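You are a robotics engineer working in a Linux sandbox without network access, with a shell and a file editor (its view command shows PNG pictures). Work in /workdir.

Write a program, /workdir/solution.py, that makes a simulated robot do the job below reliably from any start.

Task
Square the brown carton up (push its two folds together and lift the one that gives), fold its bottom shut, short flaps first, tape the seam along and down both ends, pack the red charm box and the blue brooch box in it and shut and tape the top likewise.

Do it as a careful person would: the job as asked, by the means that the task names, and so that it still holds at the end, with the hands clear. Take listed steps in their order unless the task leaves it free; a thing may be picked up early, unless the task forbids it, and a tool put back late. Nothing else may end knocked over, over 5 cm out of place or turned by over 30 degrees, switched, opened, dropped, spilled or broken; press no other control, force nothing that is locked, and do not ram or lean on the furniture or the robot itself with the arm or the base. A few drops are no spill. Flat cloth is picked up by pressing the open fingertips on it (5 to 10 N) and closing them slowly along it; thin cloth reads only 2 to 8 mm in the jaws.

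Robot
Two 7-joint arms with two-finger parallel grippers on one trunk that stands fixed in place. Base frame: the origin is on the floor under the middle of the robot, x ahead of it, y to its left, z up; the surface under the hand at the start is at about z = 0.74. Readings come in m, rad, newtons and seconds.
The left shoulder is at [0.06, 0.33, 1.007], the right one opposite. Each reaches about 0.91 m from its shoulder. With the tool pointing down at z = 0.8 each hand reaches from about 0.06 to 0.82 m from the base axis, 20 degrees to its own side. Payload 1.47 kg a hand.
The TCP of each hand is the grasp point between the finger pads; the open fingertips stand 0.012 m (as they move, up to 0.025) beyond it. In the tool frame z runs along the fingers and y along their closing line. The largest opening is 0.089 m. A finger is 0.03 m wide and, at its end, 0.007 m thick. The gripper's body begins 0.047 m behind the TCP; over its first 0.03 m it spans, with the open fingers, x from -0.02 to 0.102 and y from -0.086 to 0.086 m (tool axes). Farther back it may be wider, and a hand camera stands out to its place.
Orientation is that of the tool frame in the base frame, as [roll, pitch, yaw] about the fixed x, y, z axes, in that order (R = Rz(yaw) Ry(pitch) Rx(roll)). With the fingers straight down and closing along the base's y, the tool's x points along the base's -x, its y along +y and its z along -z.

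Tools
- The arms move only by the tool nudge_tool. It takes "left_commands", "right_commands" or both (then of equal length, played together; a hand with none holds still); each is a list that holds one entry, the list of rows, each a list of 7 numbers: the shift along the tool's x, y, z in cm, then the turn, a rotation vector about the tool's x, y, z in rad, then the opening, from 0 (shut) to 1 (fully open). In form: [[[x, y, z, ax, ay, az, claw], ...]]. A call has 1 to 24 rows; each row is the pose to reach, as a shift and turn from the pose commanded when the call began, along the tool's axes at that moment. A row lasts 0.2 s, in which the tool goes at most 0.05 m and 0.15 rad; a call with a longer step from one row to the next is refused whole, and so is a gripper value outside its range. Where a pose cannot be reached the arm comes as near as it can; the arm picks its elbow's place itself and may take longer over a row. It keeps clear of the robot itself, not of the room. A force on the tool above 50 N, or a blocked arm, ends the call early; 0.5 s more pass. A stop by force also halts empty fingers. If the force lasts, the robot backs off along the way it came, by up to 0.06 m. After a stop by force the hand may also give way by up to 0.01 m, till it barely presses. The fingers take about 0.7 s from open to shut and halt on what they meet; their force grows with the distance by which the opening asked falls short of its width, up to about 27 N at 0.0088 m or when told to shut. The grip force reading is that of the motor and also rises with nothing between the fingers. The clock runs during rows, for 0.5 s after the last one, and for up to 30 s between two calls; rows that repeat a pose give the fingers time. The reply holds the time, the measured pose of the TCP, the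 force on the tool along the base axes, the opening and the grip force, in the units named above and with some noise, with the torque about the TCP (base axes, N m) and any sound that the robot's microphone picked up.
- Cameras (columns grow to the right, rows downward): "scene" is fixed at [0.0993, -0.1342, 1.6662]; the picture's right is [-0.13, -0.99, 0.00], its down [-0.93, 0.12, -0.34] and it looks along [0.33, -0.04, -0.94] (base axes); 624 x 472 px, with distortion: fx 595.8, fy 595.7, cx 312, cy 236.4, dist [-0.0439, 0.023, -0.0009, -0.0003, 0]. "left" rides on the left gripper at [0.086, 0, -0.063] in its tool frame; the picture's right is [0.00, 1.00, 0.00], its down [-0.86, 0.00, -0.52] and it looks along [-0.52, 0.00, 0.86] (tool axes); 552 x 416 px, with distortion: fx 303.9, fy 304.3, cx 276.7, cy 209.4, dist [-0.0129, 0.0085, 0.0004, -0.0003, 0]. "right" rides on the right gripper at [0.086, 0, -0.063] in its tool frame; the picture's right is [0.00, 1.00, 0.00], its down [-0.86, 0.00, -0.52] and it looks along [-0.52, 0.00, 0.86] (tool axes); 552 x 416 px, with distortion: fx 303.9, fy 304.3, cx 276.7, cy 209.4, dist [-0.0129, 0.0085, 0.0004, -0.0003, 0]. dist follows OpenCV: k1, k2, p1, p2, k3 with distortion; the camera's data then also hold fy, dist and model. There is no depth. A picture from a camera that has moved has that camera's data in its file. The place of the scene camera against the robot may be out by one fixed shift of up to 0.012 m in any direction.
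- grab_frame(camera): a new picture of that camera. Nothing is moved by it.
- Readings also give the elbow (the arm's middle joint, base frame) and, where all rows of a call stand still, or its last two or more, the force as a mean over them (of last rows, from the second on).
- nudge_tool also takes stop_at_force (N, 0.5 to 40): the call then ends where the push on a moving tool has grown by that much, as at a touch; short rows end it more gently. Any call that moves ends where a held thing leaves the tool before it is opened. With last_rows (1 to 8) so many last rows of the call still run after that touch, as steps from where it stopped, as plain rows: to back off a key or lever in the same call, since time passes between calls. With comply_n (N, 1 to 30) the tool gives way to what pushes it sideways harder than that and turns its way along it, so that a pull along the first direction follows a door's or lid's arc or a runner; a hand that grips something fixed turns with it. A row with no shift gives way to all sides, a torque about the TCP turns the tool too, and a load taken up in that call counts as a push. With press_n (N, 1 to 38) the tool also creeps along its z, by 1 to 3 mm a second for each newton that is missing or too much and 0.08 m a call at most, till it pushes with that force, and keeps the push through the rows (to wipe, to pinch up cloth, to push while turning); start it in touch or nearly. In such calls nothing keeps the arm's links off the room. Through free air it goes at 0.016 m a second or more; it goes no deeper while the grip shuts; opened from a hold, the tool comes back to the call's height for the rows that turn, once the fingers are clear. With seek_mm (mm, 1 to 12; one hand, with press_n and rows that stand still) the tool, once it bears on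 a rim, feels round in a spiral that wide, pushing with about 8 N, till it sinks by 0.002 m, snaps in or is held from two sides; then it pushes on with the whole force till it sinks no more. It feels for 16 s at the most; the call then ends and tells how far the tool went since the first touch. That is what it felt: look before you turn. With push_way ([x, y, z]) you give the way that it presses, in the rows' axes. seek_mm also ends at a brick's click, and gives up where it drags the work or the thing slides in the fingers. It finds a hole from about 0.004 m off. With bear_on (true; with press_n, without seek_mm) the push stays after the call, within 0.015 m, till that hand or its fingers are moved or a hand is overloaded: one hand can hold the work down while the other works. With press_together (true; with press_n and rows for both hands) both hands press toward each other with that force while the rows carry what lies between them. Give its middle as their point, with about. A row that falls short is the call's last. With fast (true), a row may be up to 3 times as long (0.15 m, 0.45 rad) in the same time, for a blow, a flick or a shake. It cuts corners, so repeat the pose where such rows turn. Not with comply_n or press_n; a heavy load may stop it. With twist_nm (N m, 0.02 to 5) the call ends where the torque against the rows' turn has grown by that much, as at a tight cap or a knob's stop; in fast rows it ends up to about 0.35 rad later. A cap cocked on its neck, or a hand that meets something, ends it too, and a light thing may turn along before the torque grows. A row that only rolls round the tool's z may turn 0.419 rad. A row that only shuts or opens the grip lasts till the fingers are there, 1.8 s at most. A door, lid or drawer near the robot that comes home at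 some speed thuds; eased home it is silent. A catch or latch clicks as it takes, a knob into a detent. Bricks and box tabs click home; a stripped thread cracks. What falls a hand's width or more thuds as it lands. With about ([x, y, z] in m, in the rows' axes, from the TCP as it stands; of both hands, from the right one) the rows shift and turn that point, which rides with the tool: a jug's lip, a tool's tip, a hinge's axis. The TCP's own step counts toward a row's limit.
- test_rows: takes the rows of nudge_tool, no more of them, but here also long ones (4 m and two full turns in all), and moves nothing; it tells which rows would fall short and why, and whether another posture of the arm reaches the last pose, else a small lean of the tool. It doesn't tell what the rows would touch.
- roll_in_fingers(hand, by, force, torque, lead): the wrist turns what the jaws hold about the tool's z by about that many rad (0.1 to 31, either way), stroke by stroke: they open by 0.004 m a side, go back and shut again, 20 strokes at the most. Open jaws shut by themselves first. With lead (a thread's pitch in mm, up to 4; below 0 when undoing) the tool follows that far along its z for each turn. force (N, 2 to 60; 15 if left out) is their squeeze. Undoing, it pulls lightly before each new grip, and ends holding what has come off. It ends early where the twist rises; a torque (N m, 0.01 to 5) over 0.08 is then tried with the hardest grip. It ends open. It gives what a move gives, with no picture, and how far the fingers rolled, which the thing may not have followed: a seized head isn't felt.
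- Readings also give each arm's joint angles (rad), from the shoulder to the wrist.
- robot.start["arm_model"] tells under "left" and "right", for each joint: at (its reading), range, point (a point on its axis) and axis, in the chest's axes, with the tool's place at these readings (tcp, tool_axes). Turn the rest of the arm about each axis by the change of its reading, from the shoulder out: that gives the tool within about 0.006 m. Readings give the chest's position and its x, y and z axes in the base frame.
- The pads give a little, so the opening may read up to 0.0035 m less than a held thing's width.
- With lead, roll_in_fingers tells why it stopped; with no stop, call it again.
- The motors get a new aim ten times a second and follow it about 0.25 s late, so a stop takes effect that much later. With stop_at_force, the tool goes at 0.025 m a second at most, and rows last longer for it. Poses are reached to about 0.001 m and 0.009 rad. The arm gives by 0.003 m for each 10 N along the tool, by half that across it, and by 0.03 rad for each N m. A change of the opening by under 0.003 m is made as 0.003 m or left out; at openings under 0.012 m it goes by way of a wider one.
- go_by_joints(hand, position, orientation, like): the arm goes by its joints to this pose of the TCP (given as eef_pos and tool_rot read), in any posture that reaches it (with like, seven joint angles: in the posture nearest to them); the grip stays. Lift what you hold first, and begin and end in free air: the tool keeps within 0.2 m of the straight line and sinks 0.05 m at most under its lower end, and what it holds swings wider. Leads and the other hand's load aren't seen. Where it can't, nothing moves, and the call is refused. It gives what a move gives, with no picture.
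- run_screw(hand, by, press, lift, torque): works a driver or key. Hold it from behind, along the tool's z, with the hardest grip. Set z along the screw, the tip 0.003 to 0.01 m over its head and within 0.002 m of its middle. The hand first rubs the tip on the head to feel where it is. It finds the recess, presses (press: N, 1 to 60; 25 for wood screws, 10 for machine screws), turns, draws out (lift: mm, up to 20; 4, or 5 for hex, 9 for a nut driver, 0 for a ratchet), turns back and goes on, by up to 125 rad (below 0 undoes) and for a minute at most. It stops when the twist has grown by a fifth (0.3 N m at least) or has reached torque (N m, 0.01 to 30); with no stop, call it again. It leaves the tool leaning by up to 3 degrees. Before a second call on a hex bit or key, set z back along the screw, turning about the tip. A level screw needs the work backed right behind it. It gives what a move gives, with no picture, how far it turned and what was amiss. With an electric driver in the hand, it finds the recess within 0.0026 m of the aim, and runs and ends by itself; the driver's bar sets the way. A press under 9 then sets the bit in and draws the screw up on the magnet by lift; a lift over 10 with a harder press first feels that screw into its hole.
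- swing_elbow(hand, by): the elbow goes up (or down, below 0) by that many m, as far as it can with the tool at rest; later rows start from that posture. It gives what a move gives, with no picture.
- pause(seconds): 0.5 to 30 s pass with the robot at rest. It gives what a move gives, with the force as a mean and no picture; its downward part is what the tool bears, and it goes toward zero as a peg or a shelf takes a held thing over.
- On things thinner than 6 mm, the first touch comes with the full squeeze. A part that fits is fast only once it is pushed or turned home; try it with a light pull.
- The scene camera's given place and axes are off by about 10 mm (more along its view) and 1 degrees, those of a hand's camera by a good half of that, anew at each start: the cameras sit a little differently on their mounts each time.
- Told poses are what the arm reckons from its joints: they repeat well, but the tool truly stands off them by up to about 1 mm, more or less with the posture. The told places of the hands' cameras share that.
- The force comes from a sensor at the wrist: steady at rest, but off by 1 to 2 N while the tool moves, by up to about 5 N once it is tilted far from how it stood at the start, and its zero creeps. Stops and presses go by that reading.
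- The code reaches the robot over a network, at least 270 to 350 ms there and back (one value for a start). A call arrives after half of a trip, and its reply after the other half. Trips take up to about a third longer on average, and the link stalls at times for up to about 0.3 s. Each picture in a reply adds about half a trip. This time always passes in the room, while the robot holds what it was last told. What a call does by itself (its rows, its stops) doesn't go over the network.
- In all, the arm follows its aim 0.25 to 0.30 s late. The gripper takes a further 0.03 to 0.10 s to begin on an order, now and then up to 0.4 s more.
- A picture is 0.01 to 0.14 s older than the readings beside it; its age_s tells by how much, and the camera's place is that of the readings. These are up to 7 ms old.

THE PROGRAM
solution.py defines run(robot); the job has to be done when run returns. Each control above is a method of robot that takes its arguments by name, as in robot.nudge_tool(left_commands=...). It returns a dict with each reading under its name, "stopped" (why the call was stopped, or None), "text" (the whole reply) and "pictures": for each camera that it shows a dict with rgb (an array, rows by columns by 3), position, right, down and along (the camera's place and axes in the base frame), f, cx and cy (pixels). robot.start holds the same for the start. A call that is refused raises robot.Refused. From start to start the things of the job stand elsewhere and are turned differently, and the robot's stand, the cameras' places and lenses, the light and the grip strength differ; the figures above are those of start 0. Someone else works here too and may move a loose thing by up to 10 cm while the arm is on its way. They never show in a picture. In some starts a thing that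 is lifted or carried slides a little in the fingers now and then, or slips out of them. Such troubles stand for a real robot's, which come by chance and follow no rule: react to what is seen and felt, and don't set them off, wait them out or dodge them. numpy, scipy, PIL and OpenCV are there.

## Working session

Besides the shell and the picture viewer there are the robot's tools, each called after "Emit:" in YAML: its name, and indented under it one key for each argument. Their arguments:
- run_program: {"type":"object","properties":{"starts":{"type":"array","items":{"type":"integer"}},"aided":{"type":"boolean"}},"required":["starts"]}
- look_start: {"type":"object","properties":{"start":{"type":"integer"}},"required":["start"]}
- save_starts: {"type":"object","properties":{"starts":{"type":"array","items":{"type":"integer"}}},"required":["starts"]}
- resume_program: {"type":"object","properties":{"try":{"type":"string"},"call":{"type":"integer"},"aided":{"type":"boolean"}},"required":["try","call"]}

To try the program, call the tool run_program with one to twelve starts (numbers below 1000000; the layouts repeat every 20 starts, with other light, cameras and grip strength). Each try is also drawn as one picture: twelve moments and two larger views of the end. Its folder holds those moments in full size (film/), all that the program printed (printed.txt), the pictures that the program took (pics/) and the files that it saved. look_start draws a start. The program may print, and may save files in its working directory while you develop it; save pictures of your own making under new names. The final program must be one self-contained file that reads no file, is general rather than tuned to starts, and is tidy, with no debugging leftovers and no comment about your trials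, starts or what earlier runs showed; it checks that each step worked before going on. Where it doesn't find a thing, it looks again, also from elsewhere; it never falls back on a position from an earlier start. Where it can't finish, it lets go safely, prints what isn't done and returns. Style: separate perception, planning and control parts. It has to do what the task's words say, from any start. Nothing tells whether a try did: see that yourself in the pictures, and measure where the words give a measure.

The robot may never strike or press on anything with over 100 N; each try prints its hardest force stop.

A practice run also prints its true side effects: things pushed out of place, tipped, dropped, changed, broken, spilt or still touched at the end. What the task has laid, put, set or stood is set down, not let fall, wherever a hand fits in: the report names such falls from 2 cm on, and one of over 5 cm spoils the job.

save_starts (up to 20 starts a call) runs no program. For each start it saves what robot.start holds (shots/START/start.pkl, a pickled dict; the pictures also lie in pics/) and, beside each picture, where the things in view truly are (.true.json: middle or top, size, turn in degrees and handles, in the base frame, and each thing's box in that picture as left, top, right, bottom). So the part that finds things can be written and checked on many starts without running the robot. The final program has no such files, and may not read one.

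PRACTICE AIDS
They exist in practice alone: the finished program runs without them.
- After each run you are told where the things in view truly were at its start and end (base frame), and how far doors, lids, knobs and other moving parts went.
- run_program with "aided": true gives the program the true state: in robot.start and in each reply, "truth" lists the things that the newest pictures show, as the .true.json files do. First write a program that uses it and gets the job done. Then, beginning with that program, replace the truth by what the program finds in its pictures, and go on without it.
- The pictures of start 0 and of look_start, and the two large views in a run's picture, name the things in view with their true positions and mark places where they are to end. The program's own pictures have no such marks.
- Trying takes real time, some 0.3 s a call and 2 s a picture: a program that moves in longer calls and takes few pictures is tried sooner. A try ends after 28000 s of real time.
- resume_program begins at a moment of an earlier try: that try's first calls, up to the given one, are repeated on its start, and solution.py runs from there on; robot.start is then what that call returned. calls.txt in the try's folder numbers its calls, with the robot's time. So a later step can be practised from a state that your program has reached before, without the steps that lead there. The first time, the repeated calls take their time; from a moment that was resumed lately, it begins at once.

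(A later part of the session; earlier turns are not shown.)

```bash
cd /workdir; cat src/70_hands.py src/78_worker.py src/79_taper.py src/40_watching.py
```

```text
# ======================================================================================
# Control
# ======================================================================================

ROW_SHIFT, ROW_TURN, CALL_ROWS = 0.045, 0.14, 24
STRIDE, LOADED_STRIDE = 0.9, 0.45


class Hands:
    """The robot's controls, in poses of the base frame."""

    def __init__(self, robot):
        self.robot = robot
        self.reading = dict(robot.start)
        chest = Pose(vec(*self.reading["chest position"]),
                     Rotation.from_matrix(np.array(self.reading["chest axes"]).T).as_matrix())
        self.arms = {side: Arm(self.reading["arm_model"][side], chest) for side in SIDES}
        self.aim = {side: self.pose(side) for side in SIDES}
        self.load = {side: NO_LOAD for side in SIDES}
        self.heard = ""

    def pose(self, side):
        R = Rotation.from_euler("xyz", self.reading[side + "_tool_rot"]).as_matrix()
        return Pose(vec(*self.reading[side + "_eef_pos"]), R, float(np.clip(self.opening(side) / JAW_SPAN, 0, 1)))

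    def joints(self, side):
        return vec(*self.reading[side + "_joint angles"])

    def force(self, side):
        return vec(*self.reading[side + "_wrist_force"])

    def opening(self, side):
        return self.reading[side + "_opening"]

    def spheres(self, side):
        return np.r_[hand_spheres(self.pose(side).grip), self.load[side]]

    def hull(self, side):
        return self.arms[side].hull(self.joints(side), self.spheres(side))

    def note(self, reply):
        self.reading.update(reply)
        self.heard += " ".join(line for line in reply["text"].split("\n") if line.startswith("heard"))
        return reply["stopped"]

    def rest(self, seconds=0.5):
        self.note(self.robot.pause(seconds=seconds))

    def picture(self, camera):
        reply = self.robot.grab_frame(camera=camera)
        self.note(reply)
        return self.view(camera, reply["pictures"][camera])

    def view(self, camera, picture):
        hulls = [self.arms[side].hull(self.joints(side), hand_spheres(self.pose(side).grip)) for side in SIDES]
        return View(camera, picture, np.concatenate([np.c_[centres, radii] for centres, radii in hulls]))

    def hop(self, side, goal, stride, retry=True):
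        """Go straight by the joints to a posture; where that is refused, in shorter strides or by the tool."""
        start = self.joints(side)
        count = int(np.ceil(np.abs(goal - start).max() / stride + 1e-9))
        for t in np.arange(1, count + 1) / count:
            q = start + (goal - start) * t
            pose = self.arms[side].pose(q, self.aim[side].grip)
            try:
                stop = self.note(self.robot.go_by_joints(
                    hand=side, position=pose.p.tolist(), like=q.tolist(),
                    orientation=Rotation.from_matrix(pose.R).as_euler("xyz").tolist()))
            except self.robot.Refused:
                stop = self.hop(side, q, stride / 4, False) if retry else self.move(side, pose, step=0.02)
            self.aim[side] = self.pose(side).gripping(pose.grip) if stop else pose
            if stop:
                return stop
        return None

    def follow(self, paths, step=ROW_SHIFT, patience=3, **options):
        """Lead the hands together through their lists of poses; returns why they stopped, if they did.

        Card that springs off a pad is reported as a held thing lost; hands with no load go on after that.
        """
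        rows, last = {side: [] for side in paths}, dict(self.aim)
        for goals in zip(*paths.values()):
            goals = dict(zip(paths, goals))
            count = max(max(norm(goal.p - last[side].p) / step,
                            norm(to_rotvec(last[side].R.T @ goal.R)) / ROW_TURN) for side, goal in goals.items())
            count = int(np.ceil(count + 1e-9))
            for side, goal in goals.items():
                rows[side] += [last[side].toward(goal, (k + 1) / count) for k in range(count)]
            last.update(goals)
        while rows[side]:
            part = {side: poses[:CALL_ROWS] for side, poses in rows.items()}
            commands = {side + "_commands": [[self.row(side, pose) for pose in poses]] for side, poses in part.items()}
            stop = self.note(self.robot.nudge_tool(**commands, **options))
            for side, poses in part.items():
                self.aim[side] = self.pose(side).gripping(poses[-1].grip) if stop else poses[-1]
            if stop and "held thing" in stop and not any(len(self.load[side]) for side in paths) and patience:
                done = int(re.search(r"row (\d+)|$", stop)[1] or 1) - 1
                return self.follow({side: poses[done:] for side, poses in rows.items()}, step, patience - 1, **options)
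            if stop or any(map(self.fell_short, paths)):
                return stop or "an arm fell short of its aim"
            rows = {side: poses[CALL_ROWS:] for side, poses in rows.items()}
        return None

    def fell_short(self, side):
        return norm(self.pose(side).p - self.aim[side].p) > 0.01 + 0.0012 * norm(self.force(side))

    def holds(self, side):
        """Whether something keeps the jaws from shutting as far as they were told to."""
        return self.opening(side) > self.aim[side].grip * JAW_SPAN + 0.0018

    def row(self, side, pose):
        local = self.aim[side].inverse().carry(pose)
        shift, twist = local.p * 100, Rotation.from_matrix(local.R).as_rotvec()
        return [*shift.tolist(), *twist.tolist(), float(np.clip(pose.grip, 0, 1))]

    def move(self, side, *poses, **options):
        return self.follow({side: poses}, **options)

    def shift(self, side, by, **options):
        return self.move(side, self.aim[side].shifted(by), **options)

    def grip(self, side, grip):
        if abs(grip - self.aim[side].grip) > 0.01:
            self.aim[side] = self.aim[side].gripping(grip)
            self.move(side, self.aim[side])

    def bear(self, ways, force, unloaded, give):
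        """Shift the hands, each along its way, till they push with a force; give is in metres a newton."""
        for tries_left in range(4, -1, -1):
            missing = force + np.mean([(self.force(side) - unloaded[side]) @ way for side, way in ways.items()])
            if abs(missing) < 0.15 * force or not tries_left:
                return force - missing
            by = np.clip(missing * give, -0.004, 0.004)
            self.follow({side: [self.aim[side].shifted(way * by)] for side, way in ways.items()})


def adjusted(poses, planned, actual):
    """Poses with the same offset, in the tool's own axes, as an actual pose has from a planned one."""
    offset = planned.inverse().carry(actual)
    return [pose.carry(offset).gripping(pose.grip) for pose in poses]


class Worker:
    """Plays the skills' paths, given by side and stage, and feels whether they take hold."""

    def __init__(self, hands):
        self.hands = hands

    def play(self, paths, *stages, step=0.02, guard=None, patience=3):
        """With a guard the hands go slowly, and it is a setback if they meet that much more force."""
        poses = {side: sum((path[stage] for stage in stages), []) for side, path in paths.items()}
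        stop = self.hands.follow(poses, step, patience, **({"stop_at_force": guard} if guard else {}))
        if stop:
            raise Setback(stop)

    def approach(self, paths, *stages):
        self.play(paths, *stages, guard=12)

    def forces(self, paths):
        self.hands.rest()
        return {side: self.hands.force(side) for side in paths}

    def press(self, paths, stage, ways, force, give, later=(), step=0.008):
        """Play a stage that ends in touch, set the push, and pass on to later stages how far that took the hands."""
        unloaded = self.forces(paths)
        self.play(paths, stage, step=step)
        if self.hands.bear(ways, force, unloaded, give) < 0.5 * force:
            raise Setback("the hand did not meet the carton")
        for side, path in paths.items():
            path.update({name: adjusted(path[name], path[stage][-1], self.hands.aim[side]) for name in later})

    def drag(self, paths):
        for side, path in paths.items():
            self.press({side: path}, "touch", {side: -UP}, 7.0, 0.0004, ["slide"], step=0.004)
        self.play(paths, "slide", step=0.012)
        self.play(paths, "leave")

    def square(self, paths):
        self.approach(paths, "down")
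        unloaded = self.forces(paths)
        self.play(paths, "pop", step=0.005)
        if min(norm(self.hands.force(side) - unloaded[side]) for side in paths) > 16:
            self.play(paths, "down", "near", "hover", step=0.01)
            raise Setback("the fold did not give")
        self.play(paths, "rise", step=0.01)
        self.play(paths, "pin", step=0.005)
        if max(self.hands.force(side)[2] - unloaded[side][2] for side in paths) < 9:
            raise Setback("the hand did not pin the carton")
        self.play(paths, "overfold")
        self.play(paths, "back", step=0.015)
        self.play(paths, "leave", step=0.015)

    def tip(self, paths):
        ways = {side: unit(path["pinch"][0].p - path["near"][0].p) for side, path in paths.items()}
        self.press(paths, "pinch", ways, 9.0, 0.0006, ["turn", "down"], step=0.01)
        self.play(paths, "turn", step=0.025)
        self.play(paths, "down", "release", step=0.008)
        self.play(paths, "leave", step=0.03)

    def carry(self, paths):
        (side, path), = paths.items()
        self.hands.grip(side, 0.0)
        if not self.hands.holds(side):
            raise Setback("the grip did not take hold")
        self.play(paths, "carry", step=0.015, patience=0)
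        self.play(paths, "down", step=0.008)
        self.hands.grip(side, path["release"][0].grip)
        self.play(paths, "leave")

    def fold_short(self, paths):
        """Flaps that come to rest on what is packed are folded far enough."""
        self.play({side: {"fold": path["fold"][:-2]} for side, path in paths.items()}, "fold", guard=20)
        self.hands.follow({side: path["fold"][-2:] for side, path in paths.items()}, stop_at_force=7)
        self.play(paths, "back", "leave")

    def fold_long(self, paths):
        self.play(paths, "hold", guard=25)
        self.play(paths, "first", guard=35)
        self.play(paths, "cross")
        self.play(paths, "second", guard=35)
        self.play(paths, "back", "leave")

    def grasp(self, paths, width):
        (side, path), = paths.items()
        self.hands.grip(side, path["lift"][0].grip)
        if not self.hands.holds(side) or abs(self.hands.opening(side) - width + 0.001) > 0.0045:
            self.hands.grip(side, path["near"][0].grip)
            self.play(paths, "hover")
            raise Setback("the grip did not take hold")

    def set_down(self, paths):
        """Lower what is held till it stands, and let go; if it meets something early, take it up again."""
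        (side, path), = paths.items()
        self.play(paths, "hover")
        if not self.hands.move(side, *path["near"], step=0.01, stop_at_force=4.0):
            self.hands.move(side, path["down"][0].shifted(-UP * 0.01), step=0.002, stop_at_force=3.0)
        if not self.hands.holds(side):
            raise Setback("the hand lost what it held")
        if self.hands.aim[side].p[2] > path["down"][0].p[2] + 0.022:
            raise Setback("something is in the way of what is set down")
        self.hands.load[side] = NO_LOAD
        self.hands.grip(side, path["release"][0].grip)
        self.play(paths, "leave", step=0.015)

    @contextmanager
    def holding(self, paths):
        """Keep the left hand pressed on the lid meanwhile."""
        self.play(paths, "hover")
        self.press(paths, "press", {"left": -UP}, 12.0, 0.0005)
        yield
        self.play(paths, "hover")

    def withdraw(self, carton):
        """Let go of the carton, and raise the hands from wherever they are till they are clear of it."""
        block, = carton.blocks()
        height, paths = block.corners()[:, 2].max() + 0.06, {}
        for side in SIDES:
            loaded = len(self.hands.load[side])
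            if self.hands.holds(side) and not loaded:
                self.hands.shift(side, -UP * 0.025, step=0.002, stop_at_force=3.0)
                self.hands.grip(side, 0.5)
            aim = self.hands.aim[side]
            lowest = aim.points(self.hands.spheres(side)[:, :3])[:, 2].min()
            if lowest < height:
                outside = block.distance(aim.p) > -0.005 and not loaded
                back = aim.shifted(UP * 0.005 + unit(at_height(aim.p - block.centre, 0)) * 0.02 * outside)
                paths[side] = [back, back.shifted(UP * (height - lowest))]
        for side in [*paths] * 2:
            self.hands.move(side, paths[side].pop(0), step=0.01, stop_at_force=15.0)


class Taper:
    """Leads the gun along its path. The tape takes only under a firm push, and is then heard to rip off the roll.

    rips counts that sound for each end of the carton; the gun goes toward the end that direction names.
    """

    def __init__(self, worker, path, direction, rips):
        self.worker, self.hands, self.path, self.direction, self.rips = worker, worker.hands, path, direction, rips
        self.onward = unit(path["start"][1].p - path["start"][0].p)
        self.unloaded, self.extra = None, np.zeros(3)

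    def lead(self, poses, step=0.006, guard=None):
        self.worker.play({"right": {"on": [pose.shifted(self.extra) for pose in poses]}}, "on", step=step, guard=guard)

    def roll(self, stage, way, force, give):
        """Set the push anew at each pose, and harder where the tape is not heard; returns how often it was."""
        self.hands.heard = ""
        for index, pose in enumerate(self.path[stage]):
            self.lead([pose])
            if self.hands.bear({"right": way}, force, self.unloaded, give) < 0.5 * force:
                raise Setback("the gun did not meet the carton")
            self.extra = self.hands.aim["right"].p - pose.p
            if self.hands.heard.count("rip") <= index:
                self.hands.bear({"right": way}, 1.3 * force, self.unloaded, give)
        return self.hands.heard.count("rip")

    def start(self):
        self.lead(self.path["hover"], step=0.02)
        self.lead(self.path["near"], step=0.02, guard=12)
        self.unloaded = self.worker.forces(["right"])
        self.rips[-self.direction] += self.roll("climb", self.onward, 5.8, 0.0018)
        self.extra = np.zeros(3)
        self.lead(self.path["onto"])
        self.roll("start", -UP, 8.0, 0.0005)

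    def cross(self):
        self.roll("along", -UP, 8.0, 0.0006)

    def finish(self):
        self.extra = np.clip(self.extra, -0.004, 0.004)
        self.lead(self.path["corner"])
        self.unloaded = self.worker.forces(["right"])
        self.rips[self.direction] += self.roll("down", -self.onward, 5.8, 0.0012)
        for _ in range(3):
            self.lead(self.path["cut"])
            if "snap" in self.hands.heard:
                return self.lead(self.path["leave"], step=0.01)
            self.extra = self.extra - self.onward * 0.002
        raise Setback("the tape was not cut")


# ======================================================================================
# Perception: keeping track
# ======================================================================================

ENOUGH_SUPPORT = {"carton": 0.6, "tape gun": 0.55, "red box": 0.4, "blue box": 0.4}


def believed(sighting):
    return sighting.support >= ENOUGH_SUPPORT[sighting.thing.name]


class Eyes:
    """Takes pictures and corrects them by what is known of each camera."""

    def __init__(self, hands):
        self.hands, self.mounts, self.greys = hands, {}, {}

    def calibrate(self, views):
        self.mounts = calibrate(views)
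        for camera, mount in self.mounts.items():
            self.greys[camera] = table_tint([view.correct(mount, (0, 0)) for view in views if view.camera == camera])
        for view in views:
            self.corrected(view)

    def corrected(self, view):
        return view.correct(self.mounts[view.camera], self.greys[view.camera])

    def look(self, *cameras):
        return [self.corrected(self.hands.picture(camera)) for camera in cameras or ("scene", *SIDES)]


def first_world(views):
    """The table and all that is on it, from pictures alone."""
    table = find_table(views)
    leaflet = table and find_leaflet(views, table)
    if not table:
        raise Setback("the table was not found")
    world = World(table, leaflet or [Block.between((0.34, 0, 0), (TABLE_DEPTH, table.width, TABLE + 0.28), table.pose)])
    for thing in (Carton.flat(), Box.lying("red"), Box.lying("blue"), Gun.lying()):
        sighting = find(views, thing, table)
        if not believed(sighting):
            raise Setback(f"the {thing.name} was not found")
        world.things[thing.name] = sighting.thing
    world.things["carton"] = right_way_round(views, world.things["carton"]).thing
    return world


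def unhidden(views, world, thing):
    """The views, blind where the carton may hide another thing."""
    return views if thing.name == "carton" else [view.without(world.things["carton"].blocks()) for view in views]


def follow_up(views, world, guesses, anywhere=False):
    """The best sighting of a thing that is in one of some states: where it is expected, near there, or anywhere."""
    def best_of(sightings):
        return max(sightings, key=lambda s: s.support - 4 * bare_share(views, s.thing) + 0.04 * (s is sightings[0]))

    def doubtful(sighting):
        return sighting.support < ENOUGH_SUPPORT[sighting.thing.name] + 0.15

    views = unhidden(views, world, guesses[0])
    best = best_of([refine(views, guess) for guess in guesses])
    if doubtful(best):
        best = best_of([find(views, guess, world.table, 0.13, 60) for guess in guesses])
    if anywhere and doubtful(best):
        best = best_of([best] + [find(views, guess, world.table) for guess in guesses + guesses[0].upsets()])
    return best


def has_moved(views, world, thing):
    """Whether a thing is not where it is expected, or else fits clearly better elsewhere."""
    here, best = refine(unhidden(views, world, thing), thing), follow_up(views, world, [thing])
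    likelier = best if best.support > here.support + 0.15 else here
    return here.support < 0.2 or likelier.thing.distance(thing) > 0.018
```

```bash
cd /workdir; cat src/20_robot_model.py | sed -n 1,128p; grep -n "level_box\|allowed" src/*.py dev/*.py | grep -v "^dev/e[0-9]" | cut -c1-170
```

```text
# ======================================================================================
# Model of the robot
# ======================================================================================

JAW_SPAN = 0.0888
FINGER_HALF_WIDTH = 0.015
FINGER_THICKNESS = 0.007
CAMERA_MOUNT = Pose(vec(0.086, 0.0, -0.063), frame(vec(-0.516, 0.0, 0.8566), vec(0.0, 1.0, 0.0)))


def finger_reach(grip):
    """How far the fingertips stand beyond the TCP."""
    return np.sqrt(0.055 ** 2 - (0.0445 * grip - 0.009) ** 2) - 0.030


def tip_at(point, R, grip=0.0):
    """The tool pose that has the middle between the fingertips at a point."""
    return Pose(point - R[:, 2] * finger_reach(grip), R, grip)


def touching(point, normal, R, grip=0.0):
    """The tool pose whose fingertips just touch a surface, given its outward normal."""
    half = vec(FINGER_HALF_WIDTH, FINGER_THICKNESS + grip * JAW_SPAN / 2)
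    return tip_at(point + normal * (half @ np.abs(normal @ R[:, :2])), R, grip)


def hand_spheres(grip):
    """Rows of x, y, z and radius in the tool frame; the last six are the fingers."""
    jaw, tip = grip * JAW_SPAN / 2, finger_reach(grip) - 0.007
    knuckle = np.interp(grip, (0.0, 0.62, 1.0), (0.038, 0.062, 0.073))
    rows = [(0, 0, -0.195, 0.044), (0, 0, -0.152, 0.048), (-0.036, 0, -0.107, 0.030),
            (0.090, 0, -0.083, 0.026), (0.055, 0, -0.110, 0.016)]
    for s in (-1, 1):
        rows += [(0, s * 0.020, -0.115, 0.037), (0, s * 0.025, -0.073, 0.033), (0, s * knuckle, -0.057, 0.016)]
    for s in (-1, 1):
        rows += [(0, s * (jaw + 0.006), tip - 0.030, 0.016),
                 (0.009, s * (jaw + 0.002), tip, 0.007), (-0.009, s * (jaw + 0.002), tip, 0.007)]
    return np.array(rows)


class Arm:
    """Kinematics and a hull of spheres for one arm; all methods work on batches of postures."""

    REST = vec(0.0, 0.0, 0.0, 2.0, 0.0, 1.0, 0.0)
    SPREAD = vec(0.8, 0.55, 0.7, 0.65, 1.1, 0.8, 0.0)
    # Spheres round the links: joint, shifts along two joints' axes (mirrored for the right arm), radius.
    LINKS = ((1, 1, 0.020, 0, 0.000, 0.065), (1, 1, 0.000, 0, 0.180, 0.070), (1, 1, -0.060, 2, 0.000, 0.060),
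             (1, 1, -0.060, 2, -0.090, 0.055), (1, 1, -0.020, 2, -0.170, 0.058), (1, 1, 0.000, 2, -0.240, 0.055),
             (3, 3, 0.040, 4, 0.000, 0.060), (3, 3, -0.040, 4, 0.000, 0.060), (4, 4, 0.290, 5, 0.000, 0.062),
             (4, 4, 0.230, 5, 0.000, 0.055), (4, 4, 0.170, 5, 0.015, 0.055), (4, 4, 0.110, 5, 0.070, 0.040),
             (4, 4, 0.050, 5, 0.080, 0.040), (4, 4, 0.000, 5, 0.045, 0.050), (4, 4, 0.000, 5, -0.020, 0.050),
             (6, 6, 0.090, 5, 0.000, 0.055))
    TRUNK, WRIST = 5, 13

    def __init__(self, model, chest):
        self.zero = np.array(model["at"], float)
        self.limits = np.array(model["range"], float)
        self.pivots = chest.points(np.array(model["point"], float))
        self.axes = unit(np.array(model["axis"], float) @ chest.R.T)
        tool_axes = Rotation.from_matrix(np.array(model["tool_axes"]).T).as_matrix()
        self.tool = chest.carry(Pose(np.array(model["tcp"], float), tool_axes))
        self.skews = np.array([np.cross(np.eye(3), a) for a in self.axes])
        self.shoulder = self.pivots[1]
        self.pedestal = Block(self.shoulder - UP * 0.1, np.eye(3), vec(0.09, 0.11, 0.19))
        self.mirror = np.sign(self.shoulder[1])
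        self.link_mix = np.zeros((len(self.LINKS), 14))
        for mix, (joint, first, along_first, second, along_second, _) in zip(self.link_mix, self.LINKS):
            mix[[joint, 7 + first, 7 + second]] = 1, along_first * self.mirror, along_second * self.mirror
        self.link_radii = np.array([link[-1] for link in self.LINKS])
        self.roll_sign = np.sign(self.axes[6] @ self.tool.R[:, 2])
        samples = self.within_limits(self.REST + self.SPREAD * np.random.default_rng(0).normal(size=(40000, 7)))
        p, R, _, _ = self.forward(samples)
        self.samples, self.sample_axes, self.index = samples, R, cKDTree(self.signature(p, R))

    @staticmethod
    def signature(p, R):
        return np.concatenate([p - 0.2 * R[..., 2], 0.2 * R[..., 2]], -1)

    def within_limits(self, q):
        return np.clip(q, self.limits[:, 0] + 0.04, self.limits[:, 1] - 0.04)

    def leeway(self, q):
        """Distance from the nearest joint limit."""
        return np.minimum(q - self.limits[:, 0], self.limits[:, 1] - q).min(-1)

    def forward(self, q):
        """TCP, tool axes, joint points and joint axes."""
        R, t, points, axes = np.eye(3), np.zeros(q.shape[:-1] + (3,)), [], []
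        s, c = np.sin(q - self.zero)[..., None, None], 1 - np.cos(q - self.zero)[..., None, None]
        for i, k in enumerate(self.skews):
            points.append(R @ self.pivots[i] + t)
            R = R @ (np.eye(3) + s[..., i, :, :] * k + c[..., i, :, :] * (k @ k))
            axes.append(R @ self.axes[i])
            t = points[-1] - R @ self.pivots[i]
        return R @ self.tool.p + t, R @ self.tool.R, np.stack(points, -2), np.stack(axes, -2)

    def pose(self, q, grip=0.0):
        return Pose(*self.forward(q)[:2], grip)

    def seeds(self, p, R, count):
        """For each tool pose, some postures that nearly reach it."""
        nearest = self.index.query(self.signature(p, R), count)[1].reshape(len(p), count)
        q, wanted = self.samples[nearest], R[:, None, :, 0]
        x, y = self.sample_axes[nearest][..., 0], self.sample_axes[nearest][..., 1]
        q[..., 6] = self.roll_sign * np.arctan2((wanted * y).sum(-1), (wanted * x).sum(-1))
        return self.within_limits(q)

    def solve(self, p, R, q, steps, relax=0.0):
        """Least-motion inverse kinematics from q; returns the postures and what they miss by."""
        for step in range(steps + 1):
            tcp, axes, points, spins = self.forward(q)
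            error = np.concatenate([p - tcp, 0.3 * to_rotvec(R @ axes.swapaxes(-1, -2))], -1)
            if step == steps:
                return q, norm(error)
            Jt = np.concatenate([np.cross(spins, tcp[..., None, :] - points), 0.3 * spins], -1)
            J = Jt.swapaxes(-1, -2)
            drift = ((self.REST - q) * relax * (step < steps - 3))[..., None]
            change = (drift + Jt @ np.linalg.solve(J @ Jt + 1e-4 * np.eye(6), error[..., None] - J @ drift))[..., 0]
            q = self.within_limits(q + change / np.maximum(1, np.abs(change).max(-1, keepdims=True) / 0.5))

    def hull(self, q, hand):
        """Centres and radii of the spheres round the links and, given in the tool frame, the hand."""
        tcp, R, points, axes = self.forward(q)
        links = self.link_mix @ np.concatenate([points, axes], -2)
        tool = tcp[..., None, :] + hand[..., :3] @ R.swapaxes(-1, -2)
        return np.concatenate([links, tool], -2), np.r_[self.link_radii, hand.reshape(-1, *hand.shape[-2:])[0, :, 3]]


src/25_things.py:262:    def level_box(self):
src/25_things.py:269:        return [Block.between(*self.level_box())]
src/25_things.py:275:        low, high, _ = self.level_box()
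src/50_motion_planning.py:115:    def route(self, side, start, goal, hand, blocks, other_hull, allowed=None):
src/50_motion_planning.py:125:            return gaps if allowed is None else np.where(allowed(arm.forward(q)[1]), gaps, -1.0)
src/75_mover.py:8:        self.allowed = {side: None for side in SIDES}
src/75_mover.py:17:                                              hulls[other(side)], self.allowed[side])
src/75_mover.py:38:        load, allowed = self.hands.load[side], self.allowed[side]
src/75_mover.py:40:        rolls = [(roll,) for roll in rolls if not allowed or allowed(camera_pose(eye, target, roll).R)]
src/80_job.py:181:        self.hands.load[side], self.mover.allowed[side] = NO_LOAD, None
src/80_job.py:262:        self.mover.allowed["right"] = gun_is_safe
dev/harness.py:53:           mover={a:getattr(job.mover,a) for a in('allowed','standing_by')},random=job.planner.random,
```

```bash
cd /workdir; cat src/30_views.py src/35_finding.py
```

```text
# ======================================================================================
# Perception: pictures and cameras
# ======================================================================================

# Hue, its leeway, and the strengths of tint at which likeness rises and falls, all against the table's grey.
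COLOURS = {"grey": (0, 360, (-1, -0.5, 0.07, 0.13)), "tan": (57, 11, (0.24, 0.33, 0.60, 0.75)),
           "orange": (63, 11, (0.55, 0.70, 3, 4)), "red": (3, 16, (0.35, 0.55, 3, 4)),
           "blue": (-120, 22, (0.14, 0.24, 3, 4))}


class View:
    """A picture with the camera that took it and the robot's hull at that moment."""

    def __init__(self, camera, picture, spheres):
        self.camera = camera
        self.rgb = np.asarray(picture["rgb"], np.uint8)
        self.focal = vec(picture["f"], picture.get("fy", picture["f"]))
        self.middle = vec(picture["cx"], picture["cy"])
        self.dist = np.array(picture.get("dist", np.zeros(5)), float)
        axes = np.column_stack([picture["right"], picture["down"], picture["along"]])
        self.told = Pose(vec(*picture["position"]), Rotation.from_matrix(axes).as_matrix())
        self.pose = self.told
        self.clear = self.clear_of(spheres)
        self.soft = cv2.GaussianBlur(self.rgb.astype(np.float32), (0, 0), 0.7) + 6
        self.shade = np.log(self.soft)
        self.tint = -np.diff(self.shade, axis=2)
        self.grey = np.zeros(2, np.float32)
        self.maps = {}

    def correct(self, mount, grey):
        """Apply what is known of the camera: its true place on its mount and its tint of the table."""
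        self.pose, self.grey, self.maps = self.told.carry(mount), np.float32(grey), {}
        return self

    def likeness(self, colour):
        """From 0 to 1, how well each pixel has that colour."""
        if colour not in self.maps:
            hue, spread, strengths = COLOURS[colour]
            x, y = np.moveaxis(self.tint - self.grey, 2, 0)
            off = np.abs(wrap(np.degrees(np.arctan2(y, x)) - hue))
            like = np.interp(np.hypot(x, y), strengths, (0, 1, 1, 0)) * np.clip(2 - off / spread, 0, 1)
            self.maps[colour] = like.astype(np.float32)
        return self.maps[colour]

    def rays(self, pixels):
        """Directions in the camera's own axes."""
        K = np.array([[self.focal[0], 0, self.middle[0]], [0, self.focal[1], self.middle[1]], [0, 0, 1]])
        flat = cv2.undistortPoints(np.asarray(pixels, float).reshape(-1, 1, 2), K, self.dist)[:, 0]
        return unit(np.c_[flat, np.ones(len(flat))])

    def project(self, points):
        local = (points - self.pose.p) @ self.pose.R
        xy = local[..., :2] / np.maximum(local[..., 2:], 1e-3)
        k1, k2, p1, p2, _ = self.dist
        x, y = np.clip(xy[..., 0], -2, 2), np.clip(xy[..., 1], -2, 2)
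        r = x * x + y * y
        radial = 1 + k1 * r + k2 * r * r
        bent = np.stack([x * radial + 2 * p1 * x * y + p2 * (r + 2 * x * x),
                         y * radial + 2 * p2 * x * y + p1 * (r + 2 * y * y)], -1)
        return bent * self.focal + self.middle

    def clear_of(self, spheres):
        """1 where the robot cannot be in the picture, else 0."""
        height, width = self.rgb.shape[:2]
        grid = np.stack(np.meshgrid(np.arange(1.5, width, 4), np.arange(1.5, height, 4)), -1)
        centres = (spheres[:, :3] - self.told.p) @ self.told.R
        radii, reach = spheres[:, 3] * 1.1 + 0.008, norm(centres)
        seen = (reach > radii + 0.012) & (centres[:, 2] > 0)
        hidden = self.rays(grid) @ unit(centres[seen]).T > np.sqrt(1 - (radii[seen] / reach[seen]) ** 2)
        clear = 1 - hidden.any(1).reshape(grid.shape[:2]).astype(np.float32)
        return cv2.resize(clear, (width, height), interpolation=cv2.INTER_NEAREST)

    def without(self, blocks):
        """The same view, blind where the blocks may hide something."""
        view = copy(self)
        view.clear = self.clear.copy()
        for block in blocks:
            corners = block._replace(half=block.half + 0.004).corners()
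            points = np.concatenate([corners + (corner - corners) * t for corner in corners for t in (0, 0.25, 0.5)])
            points = points[(points - self.pose.p) @ self.pose.R[:, 2] > 0.005]
            if len(points) > 2:
                cv2.fillConvexPoly(view.clear, cv2.convexHull(np.int32(self.project(points))), 0.0)
        return view

    @staticmethod
    def sample(image, pixels):
        """Values of a map between its pixels; 0 outside of it."""
        flat = pixels.reshape(-1, 2).astype(np.float32)
        padded = np.resize(flat, (len(flat) // 1024 + 1, 1024, 2))
        values = cv2.remap(image, padded, None, cv2.INTER_LINEAR, borderMode=cv2.BORDER_CONSTANT)
        return values.reshape(-1, *image.shape[2:])[:len(flat)].reshape(pixels.shape[:-1] + image.shape[2:])


def matched_rays(views):
    """Pairs of rays that meet in a feature: both views' numbers and the directions in their own axes."""
    sift, found, pairs = cv2.SIFT_create(1500, contrastThreshold=0.02, enable_precise_upscale=True), [], []
    for view in views:
        keys, marks = sift.detectAndCompute(cv2.cvtColor(view.rgb, cv2.COLOR_RGB2GRAY), view.clear.astype(np.uint8))
        enough = len(keys) > 10
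        found.append(enough and (view.rays([k.pt for k in keys]), np.sqrt(marks / marks.sum(1, keepdims=True))))
    for i, j in itertools.combinations([k for k, f in enumerate(found) if f], 2):
        (rays_i, marks_i), (rays_j, marks_j) = found[i], found[j]
        base = views[j].told.p - views[i].told.p
        if norm(base) < 0.05:
            continue
        planes = unit(np.cross(base, rays_i @ views[i].told.R.T))
        unlike = np.sqrt(np.maximum(2 - 2 * marks_i @ marks_j.T, 0))
        unlike[np.abs(planes @ views[j].told.R @ rays_j.T) > 0.09] = 2
        order = np.argpartition(unlike, 1, axis=1)[:, :2]
        best, second = np.take_along_axis(unlike, order, 1).T
        mutual = unlike.argmin(0)[order[:, 0]] == np.arange(len(order))
        pairs += [(i, j, rays_i[k], rays_j[order[k, 0]])
                  for k in np.flatnonzero(mutual & (best < 0.75 * second) & (best < 0.5))]
    return [np.array(column) for column in zip(*pairs)]


def calibrate(views):
    """Each camera's true place on its mount, such that the features of all views line up."""
    cameras = sorted({view.camera for view in views})
    doubt = np.array([vec(0.008, 0.008, 0.008, 0.014, 0.014, 0.014) * (1.0 if name == "scene" else 0.55)
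                      for name in cameras])
    pairs = matched_rays(views)

    def corrections(x):
        return {name: Pose(row[:3], from_rotvec(row[3:])) for name, row in zip(cameras, x.reshape(-1, 6) * doubt)}

    def misses(x):
        fixes = corrections(x)
        poses = [view.told.carry(fixes[view.camera]) for view in views]
        p, R = np.array([pose.p for pose in poses]), np.array([pose.R for pose in poses])
        i, j, a, b = pairs
        a, b, base = np.einsum("nij,nj->ni", R[i], a), np.einsum("nij,nj->ni", R[j], b), p[j] - p[i]
        return (np.cross(a, b) * base).sum(1) / np.hypot(norm(np.cross(base, a)), norm(np.cross(base, b)))

    x = np.zeros(doubt.size)
    if not pairs or len(pairs[0]) < 150:
        return corrections(x)
    for scale in (0.03, 0.015, 0.007, 0.004, 0.002, 0.002):
        weight = 1 / (1 + (misses(x) / scale) ** 2) / (3 * scale)
        x = least_squares(lambda y: np.r_[misses(y) * weight, y], x, max_nfev=4).x
    return corrections(x)


def table_tint(views):
    """The commonest near-neutral tint in front of the robot, in the views of one camera."""
    spots = level_grid(np.arange(0.25, 0.7, 0.01), np.arange(-0.5, 0.3, 0.01), TABLE)
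    tints = []
    for view in views:
        pixels = view.project(spots)
        tints.append(view.sample(view.tint, pixels)[view.sample(view.clear, pixels) > 0.99])
    tints, grey = np.concatenate(tints), np.zeros(2)
    for reach in (0.2, 0.12, 0.08, 0.06, 0.05):
        near = tints[norm(tints - grey) < reach]
        grey = np.median(near, 0) if len(near) > 50 else grey
    return grey


def level_grid(xs, ys, z):
    return np.stack(np.broadcast_arrays(xs[:, None], ys[None, :], z), -1)


def colour_at(views, colour, points):
    """The likeness of a colour at points, over the views that show them, and how many do."""
    total, count = 0, 0
    for view in views:
        pixels = view.project(points)
        seen = view.sample(view.clear, pixels)
        total, count = total + seen * view.sample(view.likeness(colour), pixels), count + seen
    return total / np.maximum(count, 1), count


# ======================================================================================
# Perception: finding things
# ======================================================================================

CELL = 0.004


class Sighting(NamedTuple):
    """support is the share of the thing's outline that the pictures bear out."""
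    thing: Thing
    support: float


def find_table(views):
    """The grey top, from its near edge and its sides."""
    xs, ys = np.arange(0.0, 1.3, 0.005), np.arange(-1.0, 0.8, 0.005)
    grid = level_grid(xs, ys, TABLE)
    bright = [view.sample(view.shade[..., 1], view.project(grid)) for view in views]
    greys = [colour_at([view], "grey", grid) for view in views]
    total = 0
    for shade, (grey, seen) in zip(bright, greys):
        usual = shade[(grey > 0.5) & (grid[..., 0] > 0.25) & (grid[..., 0] < 0.7)]
        if len(usual):
            total = total + grey * (shade > np.median(usual) - 0.55)
    top = np.float32(total / np.maximum(sum(seen for _, seen in greys), 1))

    def step(profile):
        return np.convolve(profile, np.r_[np.ones(4), 0, -np.ones(4)] / 4, "same")

    best = None
    for yaw in np.arange(-20, 20.1, 0.5):
        turned = grid @ turn(UP, yaw).T
        image = View.sample(top, (turned[..., 1::-1] - (ys[0], xs[0])) / 0.005)
        across, along = step(image[(xs > 0.3) & (xs < 0.7)].mean(0)), step(image[:, (ys > -0.45) & (ys < 0.15)].mean(1))
        near = np.argmax(along * (xs > 0.16) * (xs < 0.55))
        right, left = np.argmax(across * (ys < -0.25)), np.argmin(across * (ys > 0))
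        sharpness = along[near] + across[right] - across[left]
        if best is None or sharpness > best[0]:
            pose = Pose(turn(UP, yaw) @ vec(xs[near], ys[right], 0), turn(UP, yaw))
            best = sharpness, Table(pose, ys[left] - ys[right])
    return best[1] if best[0] > 0.9 else None


def find_leaflet(views, table):
    """Blocks round the leaflet that stands at the back, from the features on its face."""
    i, j, a, b = matched_rays(views)
    p, R = np.array([view.pose.p for view in views]), np.array([view.pose.R for view in views])
    a, b, base = np.einsum("nij,nj->ni", R[i], a), np.einsum("nij,nj->ni", R[j], b), p[j] - p[i]
    normal = np.cross(a, b)
    points = p[i] + a * ((np.cross(base, b) * normal).sum(1) / (normal ** 2).sum(1))[:, None]
    sure = (norm(normal) > 0.2) & (np.abs((base * unit(normal)).sum(1)) < 0.002)
    points = points[sure & (points[:, 2] > TABLE + 0.02) & (points[:, 2] < TABLE + 0.3) & (table.inset(points) > 0)]
    if len(points) < 30:
        return None
    terms = np.c_[np.ones(len(points)), points[:, 1], points[:, 2] - TABLE]
    picks = np.random.default_rng(0).integers(len(points), size=(200, 3))
    planes = (np.linalg.pinv(terms[picks]) @ points[picks, :1])[..., 0]
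    face = np.abs(planes @ terms.T - points[:, 0]) < 0.005
    face = face[face.sum(1).argmax()]
    foot, drift, slant = np.linalg.lstsq(terms[face], points[face, 0], rcond=None)[0]
    axes = frame(UP, vec(1, -drift, 0))
    sideways = np.percentile((points[face] - vec(foot, 0, 0)) @ axes[:, 1], (0.5, 99.5))
    half = max(LEAFLET_SIZE[1] / 2, LEAFLET_SIZE[1] - 0.02 - np.ptp(sideways) / 2)
    stand = Pose(vec(foot, 0, TABLE) + axes[:, 1] * sideways.mean(), axes)
    lean = np.degrees(np.arctan(slant * axes[0, 0]))
    front = Pose(stand.p, axes @ turn(vec(0, 1, 0), lean))
    return [Block.between((0, -half, 0), (0.06, half, LEAFLET_SIZE[2] / cos(lean)), front),
            Block.between((0.1, -half, 0), (LEAFLET_SIZE[0], half, LEAFLET_SIZE[2] * 0.75), stand)]


def likely_places(views, thing, centre, reach, yaws, table, count):
    """The thing at the few places and turns where its colours fit best."""
    marks = thing.marks()
    pad = int(max(norm(mark.points).max() for mark in marks) / CELL) + 2
    cells = 2 * int(reach / CELL / 2)
    xs, ys = (c + CELL * np.arange(-cells - pad, cells + pad + 1) for c in centre[:2])
    scores = np.zeros((len(yaws), cells + 1, cells + 1), np.float32)
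    for mark in marks:
        grid = level_grid(xs, ys, mark.z)
        image = np.float32(colour_at(views, mark.colour, grid)[0] * (table.inset(grid) > -0.03))
        image = cv2.GaussianBlur(image, (0, 0), 0.8) * (mark.weight / len(mark.points))
        for score, yaw in zip(scores, yaws):
            for i, j in np.round(mark.points @ turn(UP, yaw)[:2, :2].T / CELL).astype(int) + pad:
                score += image[i:i + 2 * cells + 1:2, j:j + 2 * cells + 1:2]
    places = []
    for _ in range(count):
        k, i, j = np.unravel_index(scores.argmax(), scores.shape)
        if scores[k, i, j] > 0.2:
            places.append(thing.placed(vec(xs[pad + 2 * i], ys[pad + 2 * j]), yaws[k]))
        scores[np.abs(wrap(yaws - yaws[k])) < 9, max(i - 1, 0):i + 2, max(j - 1, 0):j + 2] = 0
    return places


def outline(view, solids):
    """Points along the solids' outline in a view: two vertex numbers, share, outward normal, colour."""
    vertices = np.concatenate([solid.vertices for solid in solids])
    pixels, depths = np.float32(view.project(vertices)), (vertices - view.pose.p) @ view.pose.R[:, 2]
    covered = {solid.colour: np.zeros(view.clear.shape, np.uint8) for solid in solids}
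    rows, first = [], 0
    for solid in solids:
        own = slice(first, first + len(solid.vertices))
        ring, first = first + cv2.convexHull(pixels[own], returnPoints=False)[:, 0], own.stop
        if depths[own].min() < 0.02:
            continue
        cv2.fillConvexPoly(covered[solid.colour], np.int32(pixels[ring] * 16), 1, cv2.LINE_8, 4)
        for a, b in zip(ring, np.roll(ring, -1)):
            dx, dy = pixels[b] - pixels[a]
            count = int(np.hypot(dx, dy) / 6 + 0.6)
            rows += [(a, b, (k + 0.5) / count, dy, -dx, list(covered).index(solid.colour)) for k in range(count)]
    rows = np.array(rows).reshape(-1, 6)
    a, b, share, normals = rows[:, 0].astype(int), rows[:, 1].astype(int), rows[:, 2:3], unit(rows[:, 3:5])
    colours = np.array(list(covered))[rows[:, 5].astype(int)]
    at = view.project(vertices[a] * (1 - share) + vertices[b] * share)
    keep = np.minimum(view.sample(view.clear, at + 5 * normals), view.sample(view.clear, at - 5 * normals)) > 0.99
    for colour, mask in covered.items():
        keep &= (colours != colour) | (view.sample(mask, at + 2.2 * normals) + view.sample(mask, at + 5 * normals) == 0)
    return a[keep], b[keep], share[keep], normals[keep], colours[keep]


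def nearest_edges(view, at, normals, colours, window):
    """How many pixels outward the colour really ends, and how clearly."""
    offsets = np.arange(-window - 4, window + 4.1, 0.5)
    pixels = at[:, None] + normals[:, None] * offsets[:, None]
    tangents = normals[:, None, ::-1] * (1, -1)
    rgb = 1 + sum(view.sample(view.soft, pixels + k * tangents) for k in (-1.5, 0, 1.5)) / 3
    like = np.zeros(pixels.shape[:2])
    for colour in set(colours):
        like[colours == colour] = view.sample(view.likeness(colour), pixels[colours == colour])
    change, usual = rgb[:, 10:-6] - rgb[:, 6:-10], rgb[:, 8:-8]
    lighter = (change * unit(usual)).sum(-1)
    strength = np.hypot(norm(change - lighter[..., None] * unit(usual)), 0.2 * lighter) / norm(usual)
    inside = np.maximum.reduce([like[:, k:k - 16] for k in (0, 2, 4)])
    clarity = strength * inside * view.sample(view.clear, pixels[:, 8:-8] + 3 * normals[:, None]) * (1 - 0.85 * np.maximum(like[:, 13:-3], like[:, 15:-1]))
    peak = (clarity / (1 + (offsets[8:-8] / (1.5 * window)) ** 2)).argmax(1)
    near = strength * (np.abs(np.arange(strength.shape[1]) - peak[:, None]) <= 3)
    near = np.maximum(near - 0.6 * near.max(1, keepdims=True), 0) + 1e-12
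    return near @ offsets[8:-8] / near.sum(1), np.clip(clarity[np.arange(len(peak)), peak] / 0.03, 0, 1)


def fit_outline(views, solids_for, doubts, windows=(12, 8, 5, 3, 3)):
    """The changes, of about the size of doubts, with which a model's outline lies on the pictures' edges."""
    x, support = np.zeros(len(doubts)), 0.0
    for window in windows:
        solids = solids_for(x * doubts)
        shapes = np.array([np.concatenate([solid.vertices for solid in solids_for((x + nudge) * doubts)])
                           for nudge in np.r_[np.zeros((1, len(x))), 0.01 * np.eye(len(x))]])
        found = []
        for view in views:
            a, b, share, normals, colours = outline(view, solids)
            if len(a) > 3:
                at = view.project(shapes[:, a] * (1 - share) + shapes[:, b] * share)
                slopes = ((at[1:] - at[0]) * normals).sum(-1).T / 0.01
                found.append((slopes, *nearest_edges(view, at[0], normals, colours, window)))
        if sum(len(f[0]) for f in found) < 20:
            return x * doubts, 0.0
        slopes, gaps, clarity = map(np.concatenate, zip(*found))
        step = np.zeros(len(x))
        for scale in (window, window / 2, window / 3, window / 3):
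            weight = 0.2 * clarity / (1 + ((gaps - slopes @ step) / scale) ** 2) ** 2
            step = np.linalg.solve(slopes.T * weight @ slopes + np.eye(len(x)), slopes.T @ (weight * gaps) - x)
        x = x + step
        support = float(np.mean((clarity > 0.4) & (np.abs(gaps - slopes @ step) < 2)))
    return x * doubts, support


def refine(views, thing):
    change, support = fit_outline(views, lambda x: thing.varied(x).solids(), thing.doubts())
    return Sighting(thing.varied(change), support)


def bare_share(views, thing):
    """The share of a thing's silhouette in which the pictures show the bare table."""
    bare = []
    for view in views:
        covered = np.zeros(view.clear.shape, np.uint8)
        for solid in thing.solids():
            cv2.fillConvexPoly(covered, cv2.convexHull(np.int32(view.project(solid.vertices))), 1)
        bare.append(view.likeness("grey")[cv2.erode(covered, np.ones((5, 5))) * view.clear > 0])
    return np.concatenate(bare).sum() / (1 + sum(map(len, bare)))


def refine_held(views, thing, pinch):
    """A thing in the jaws may have slid along the pads, which lie across its y, and turned about the pinch.

    The fit's other changes only take up the camera's errors.
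    """
    def slid(x):
        R = from_rotvec(x[3:])
        return replace(thing, pose=thing.pose.carry(Pose(pinch - R @ pinch + x[:3], R)))

    doubts = vec(0.01, 0.0007, 0.004, 0.008, 0.1, 0.008)
    fits = [fit_outline(views, lambda x: slid(x).solids(), doubts, (40, 24, 12, 8, 5, 5)[first:]) for first in (3, 1, 0)]
    change, support = next(fit for fit in fits if fit[1] > max(support for _, support in fits) - 0.05)
    return Sighting(slid(change * (1, 0, 1, 0, 1, 0)), support)


def find(views, thing, table, reach=None, turns=180):
    """The best sighting of a thing within reach of where it is thought to be, or else on the whole table."""
    centre = thing.pose.p if reach else table.pose.points(vec(TABLE_DEPTH / 2, table.width / 2, 0))
    yaws = thing.yaw + np.arange(-turns, turns + 1, 5.0)
    guesses = likely_places(views, thing, centre, reach or table.width / 2 + 0.05, yaws, table, 3)
    return max((refine(views, guess) for guess in guesses + [thing] * bool(reach)),
               key=lambda sighting: sighting.support, default=Sighting(thing, 0.0))


def right_way_round(views, flat):
    """A flat carton's outline fits two ways; the slots of its upper layer tell which is true."""
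    def slot_darkness(carton):
        level = Pose(at_height(carton.pose.p, TABLE + 0.01), turn(UP, carton.yaw))
        spots = level.points(level_grid(np.arange(-0.044, -0.017, 0.001), np.r_[-115:-55:5, 60:120:5] / 1000, 0.0))
        depth = 0.0
        for view in views:
            pixels = view.project(spots)
            seen = view.sample(view.clear, pixels).min(0) > 0.99
            if seen.sum() > 5:
                profile = view.sample(view.shade[..., 1], pixels)[:, seen].mean(1)
                depth += np.median(profile) - profile.min()
        return depth

    return refine(views, max((flat, flat.moved(0, 0, 180)), key=slot_darkness))


def tape_shown(views, carton, end=0):
    """For stretches of the seam, or of the end at 1 or -1, whether tape shows there; None where no view tells.

    Tape differs in tint from the card beside it.
    """
    up = carton.upper_end * UP
    if end:
        normal, middles = end * X, [end * X * (HALF_LENGTH + BOARD) + up * height for height in (0.038, 0.024, 0.009)]
    else:
        normal, middles = up, [X * along + up * (LONG_HINGE + BOARD) for along in np.linspace(-0.094, 0.094, 10)]
    across = vec(-0.055, -0.047, -0.014, -0.008, 0.008, 0.014, 0.047, 0.055)[:, None, None] * Y
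    verdicts = []
    for middle in middles:
        patch = carton.pose.points(middle + across + np.linspace(-0.004, 0.004, 5)[:, None] * np.cross(Y, normal))
        contrasts = []
        for view in views:
            pixels = view.project(patch)
            facing = unit(view.pose.p - carton.pose.points(middle)) @ carton.pose.R @ normal
            if facing > 0.35 and view.sample(view.clear, pixels).min() > 0.99:
                tints = view.sample(view.tint, pixels).mean(1)
                contrasts.append(norm(tints[2:6] - tints[[0, 1, 6, 7]].mean(0)).min())
        verdicts.append(bool(max(contrasts) > 0.055) if contrasts else None)
    return verdicts


def shows_inside(views, carton, box):
    """Whether a good part of a box's colour shows on the carton's floor."""
    z = carton.floor_height + 2 * box.half[2]
    spots = level_grid(np.arange(-HALF_LENGTH, HALF_LENGTH, CELL), np.arange(-HALF_WIDTH, HALF_WIDTH, CELL), z)
    spots = at_height(carton.pose.p, 0) + spots @ turn(UP, carton.yaw).T
    areas = [colour_at([view], box.colour, spots)[0].sum() * CELL ** 2 for view in views]
    return max(areas) > 0.6 * box.half[0] * box.half[1]
```

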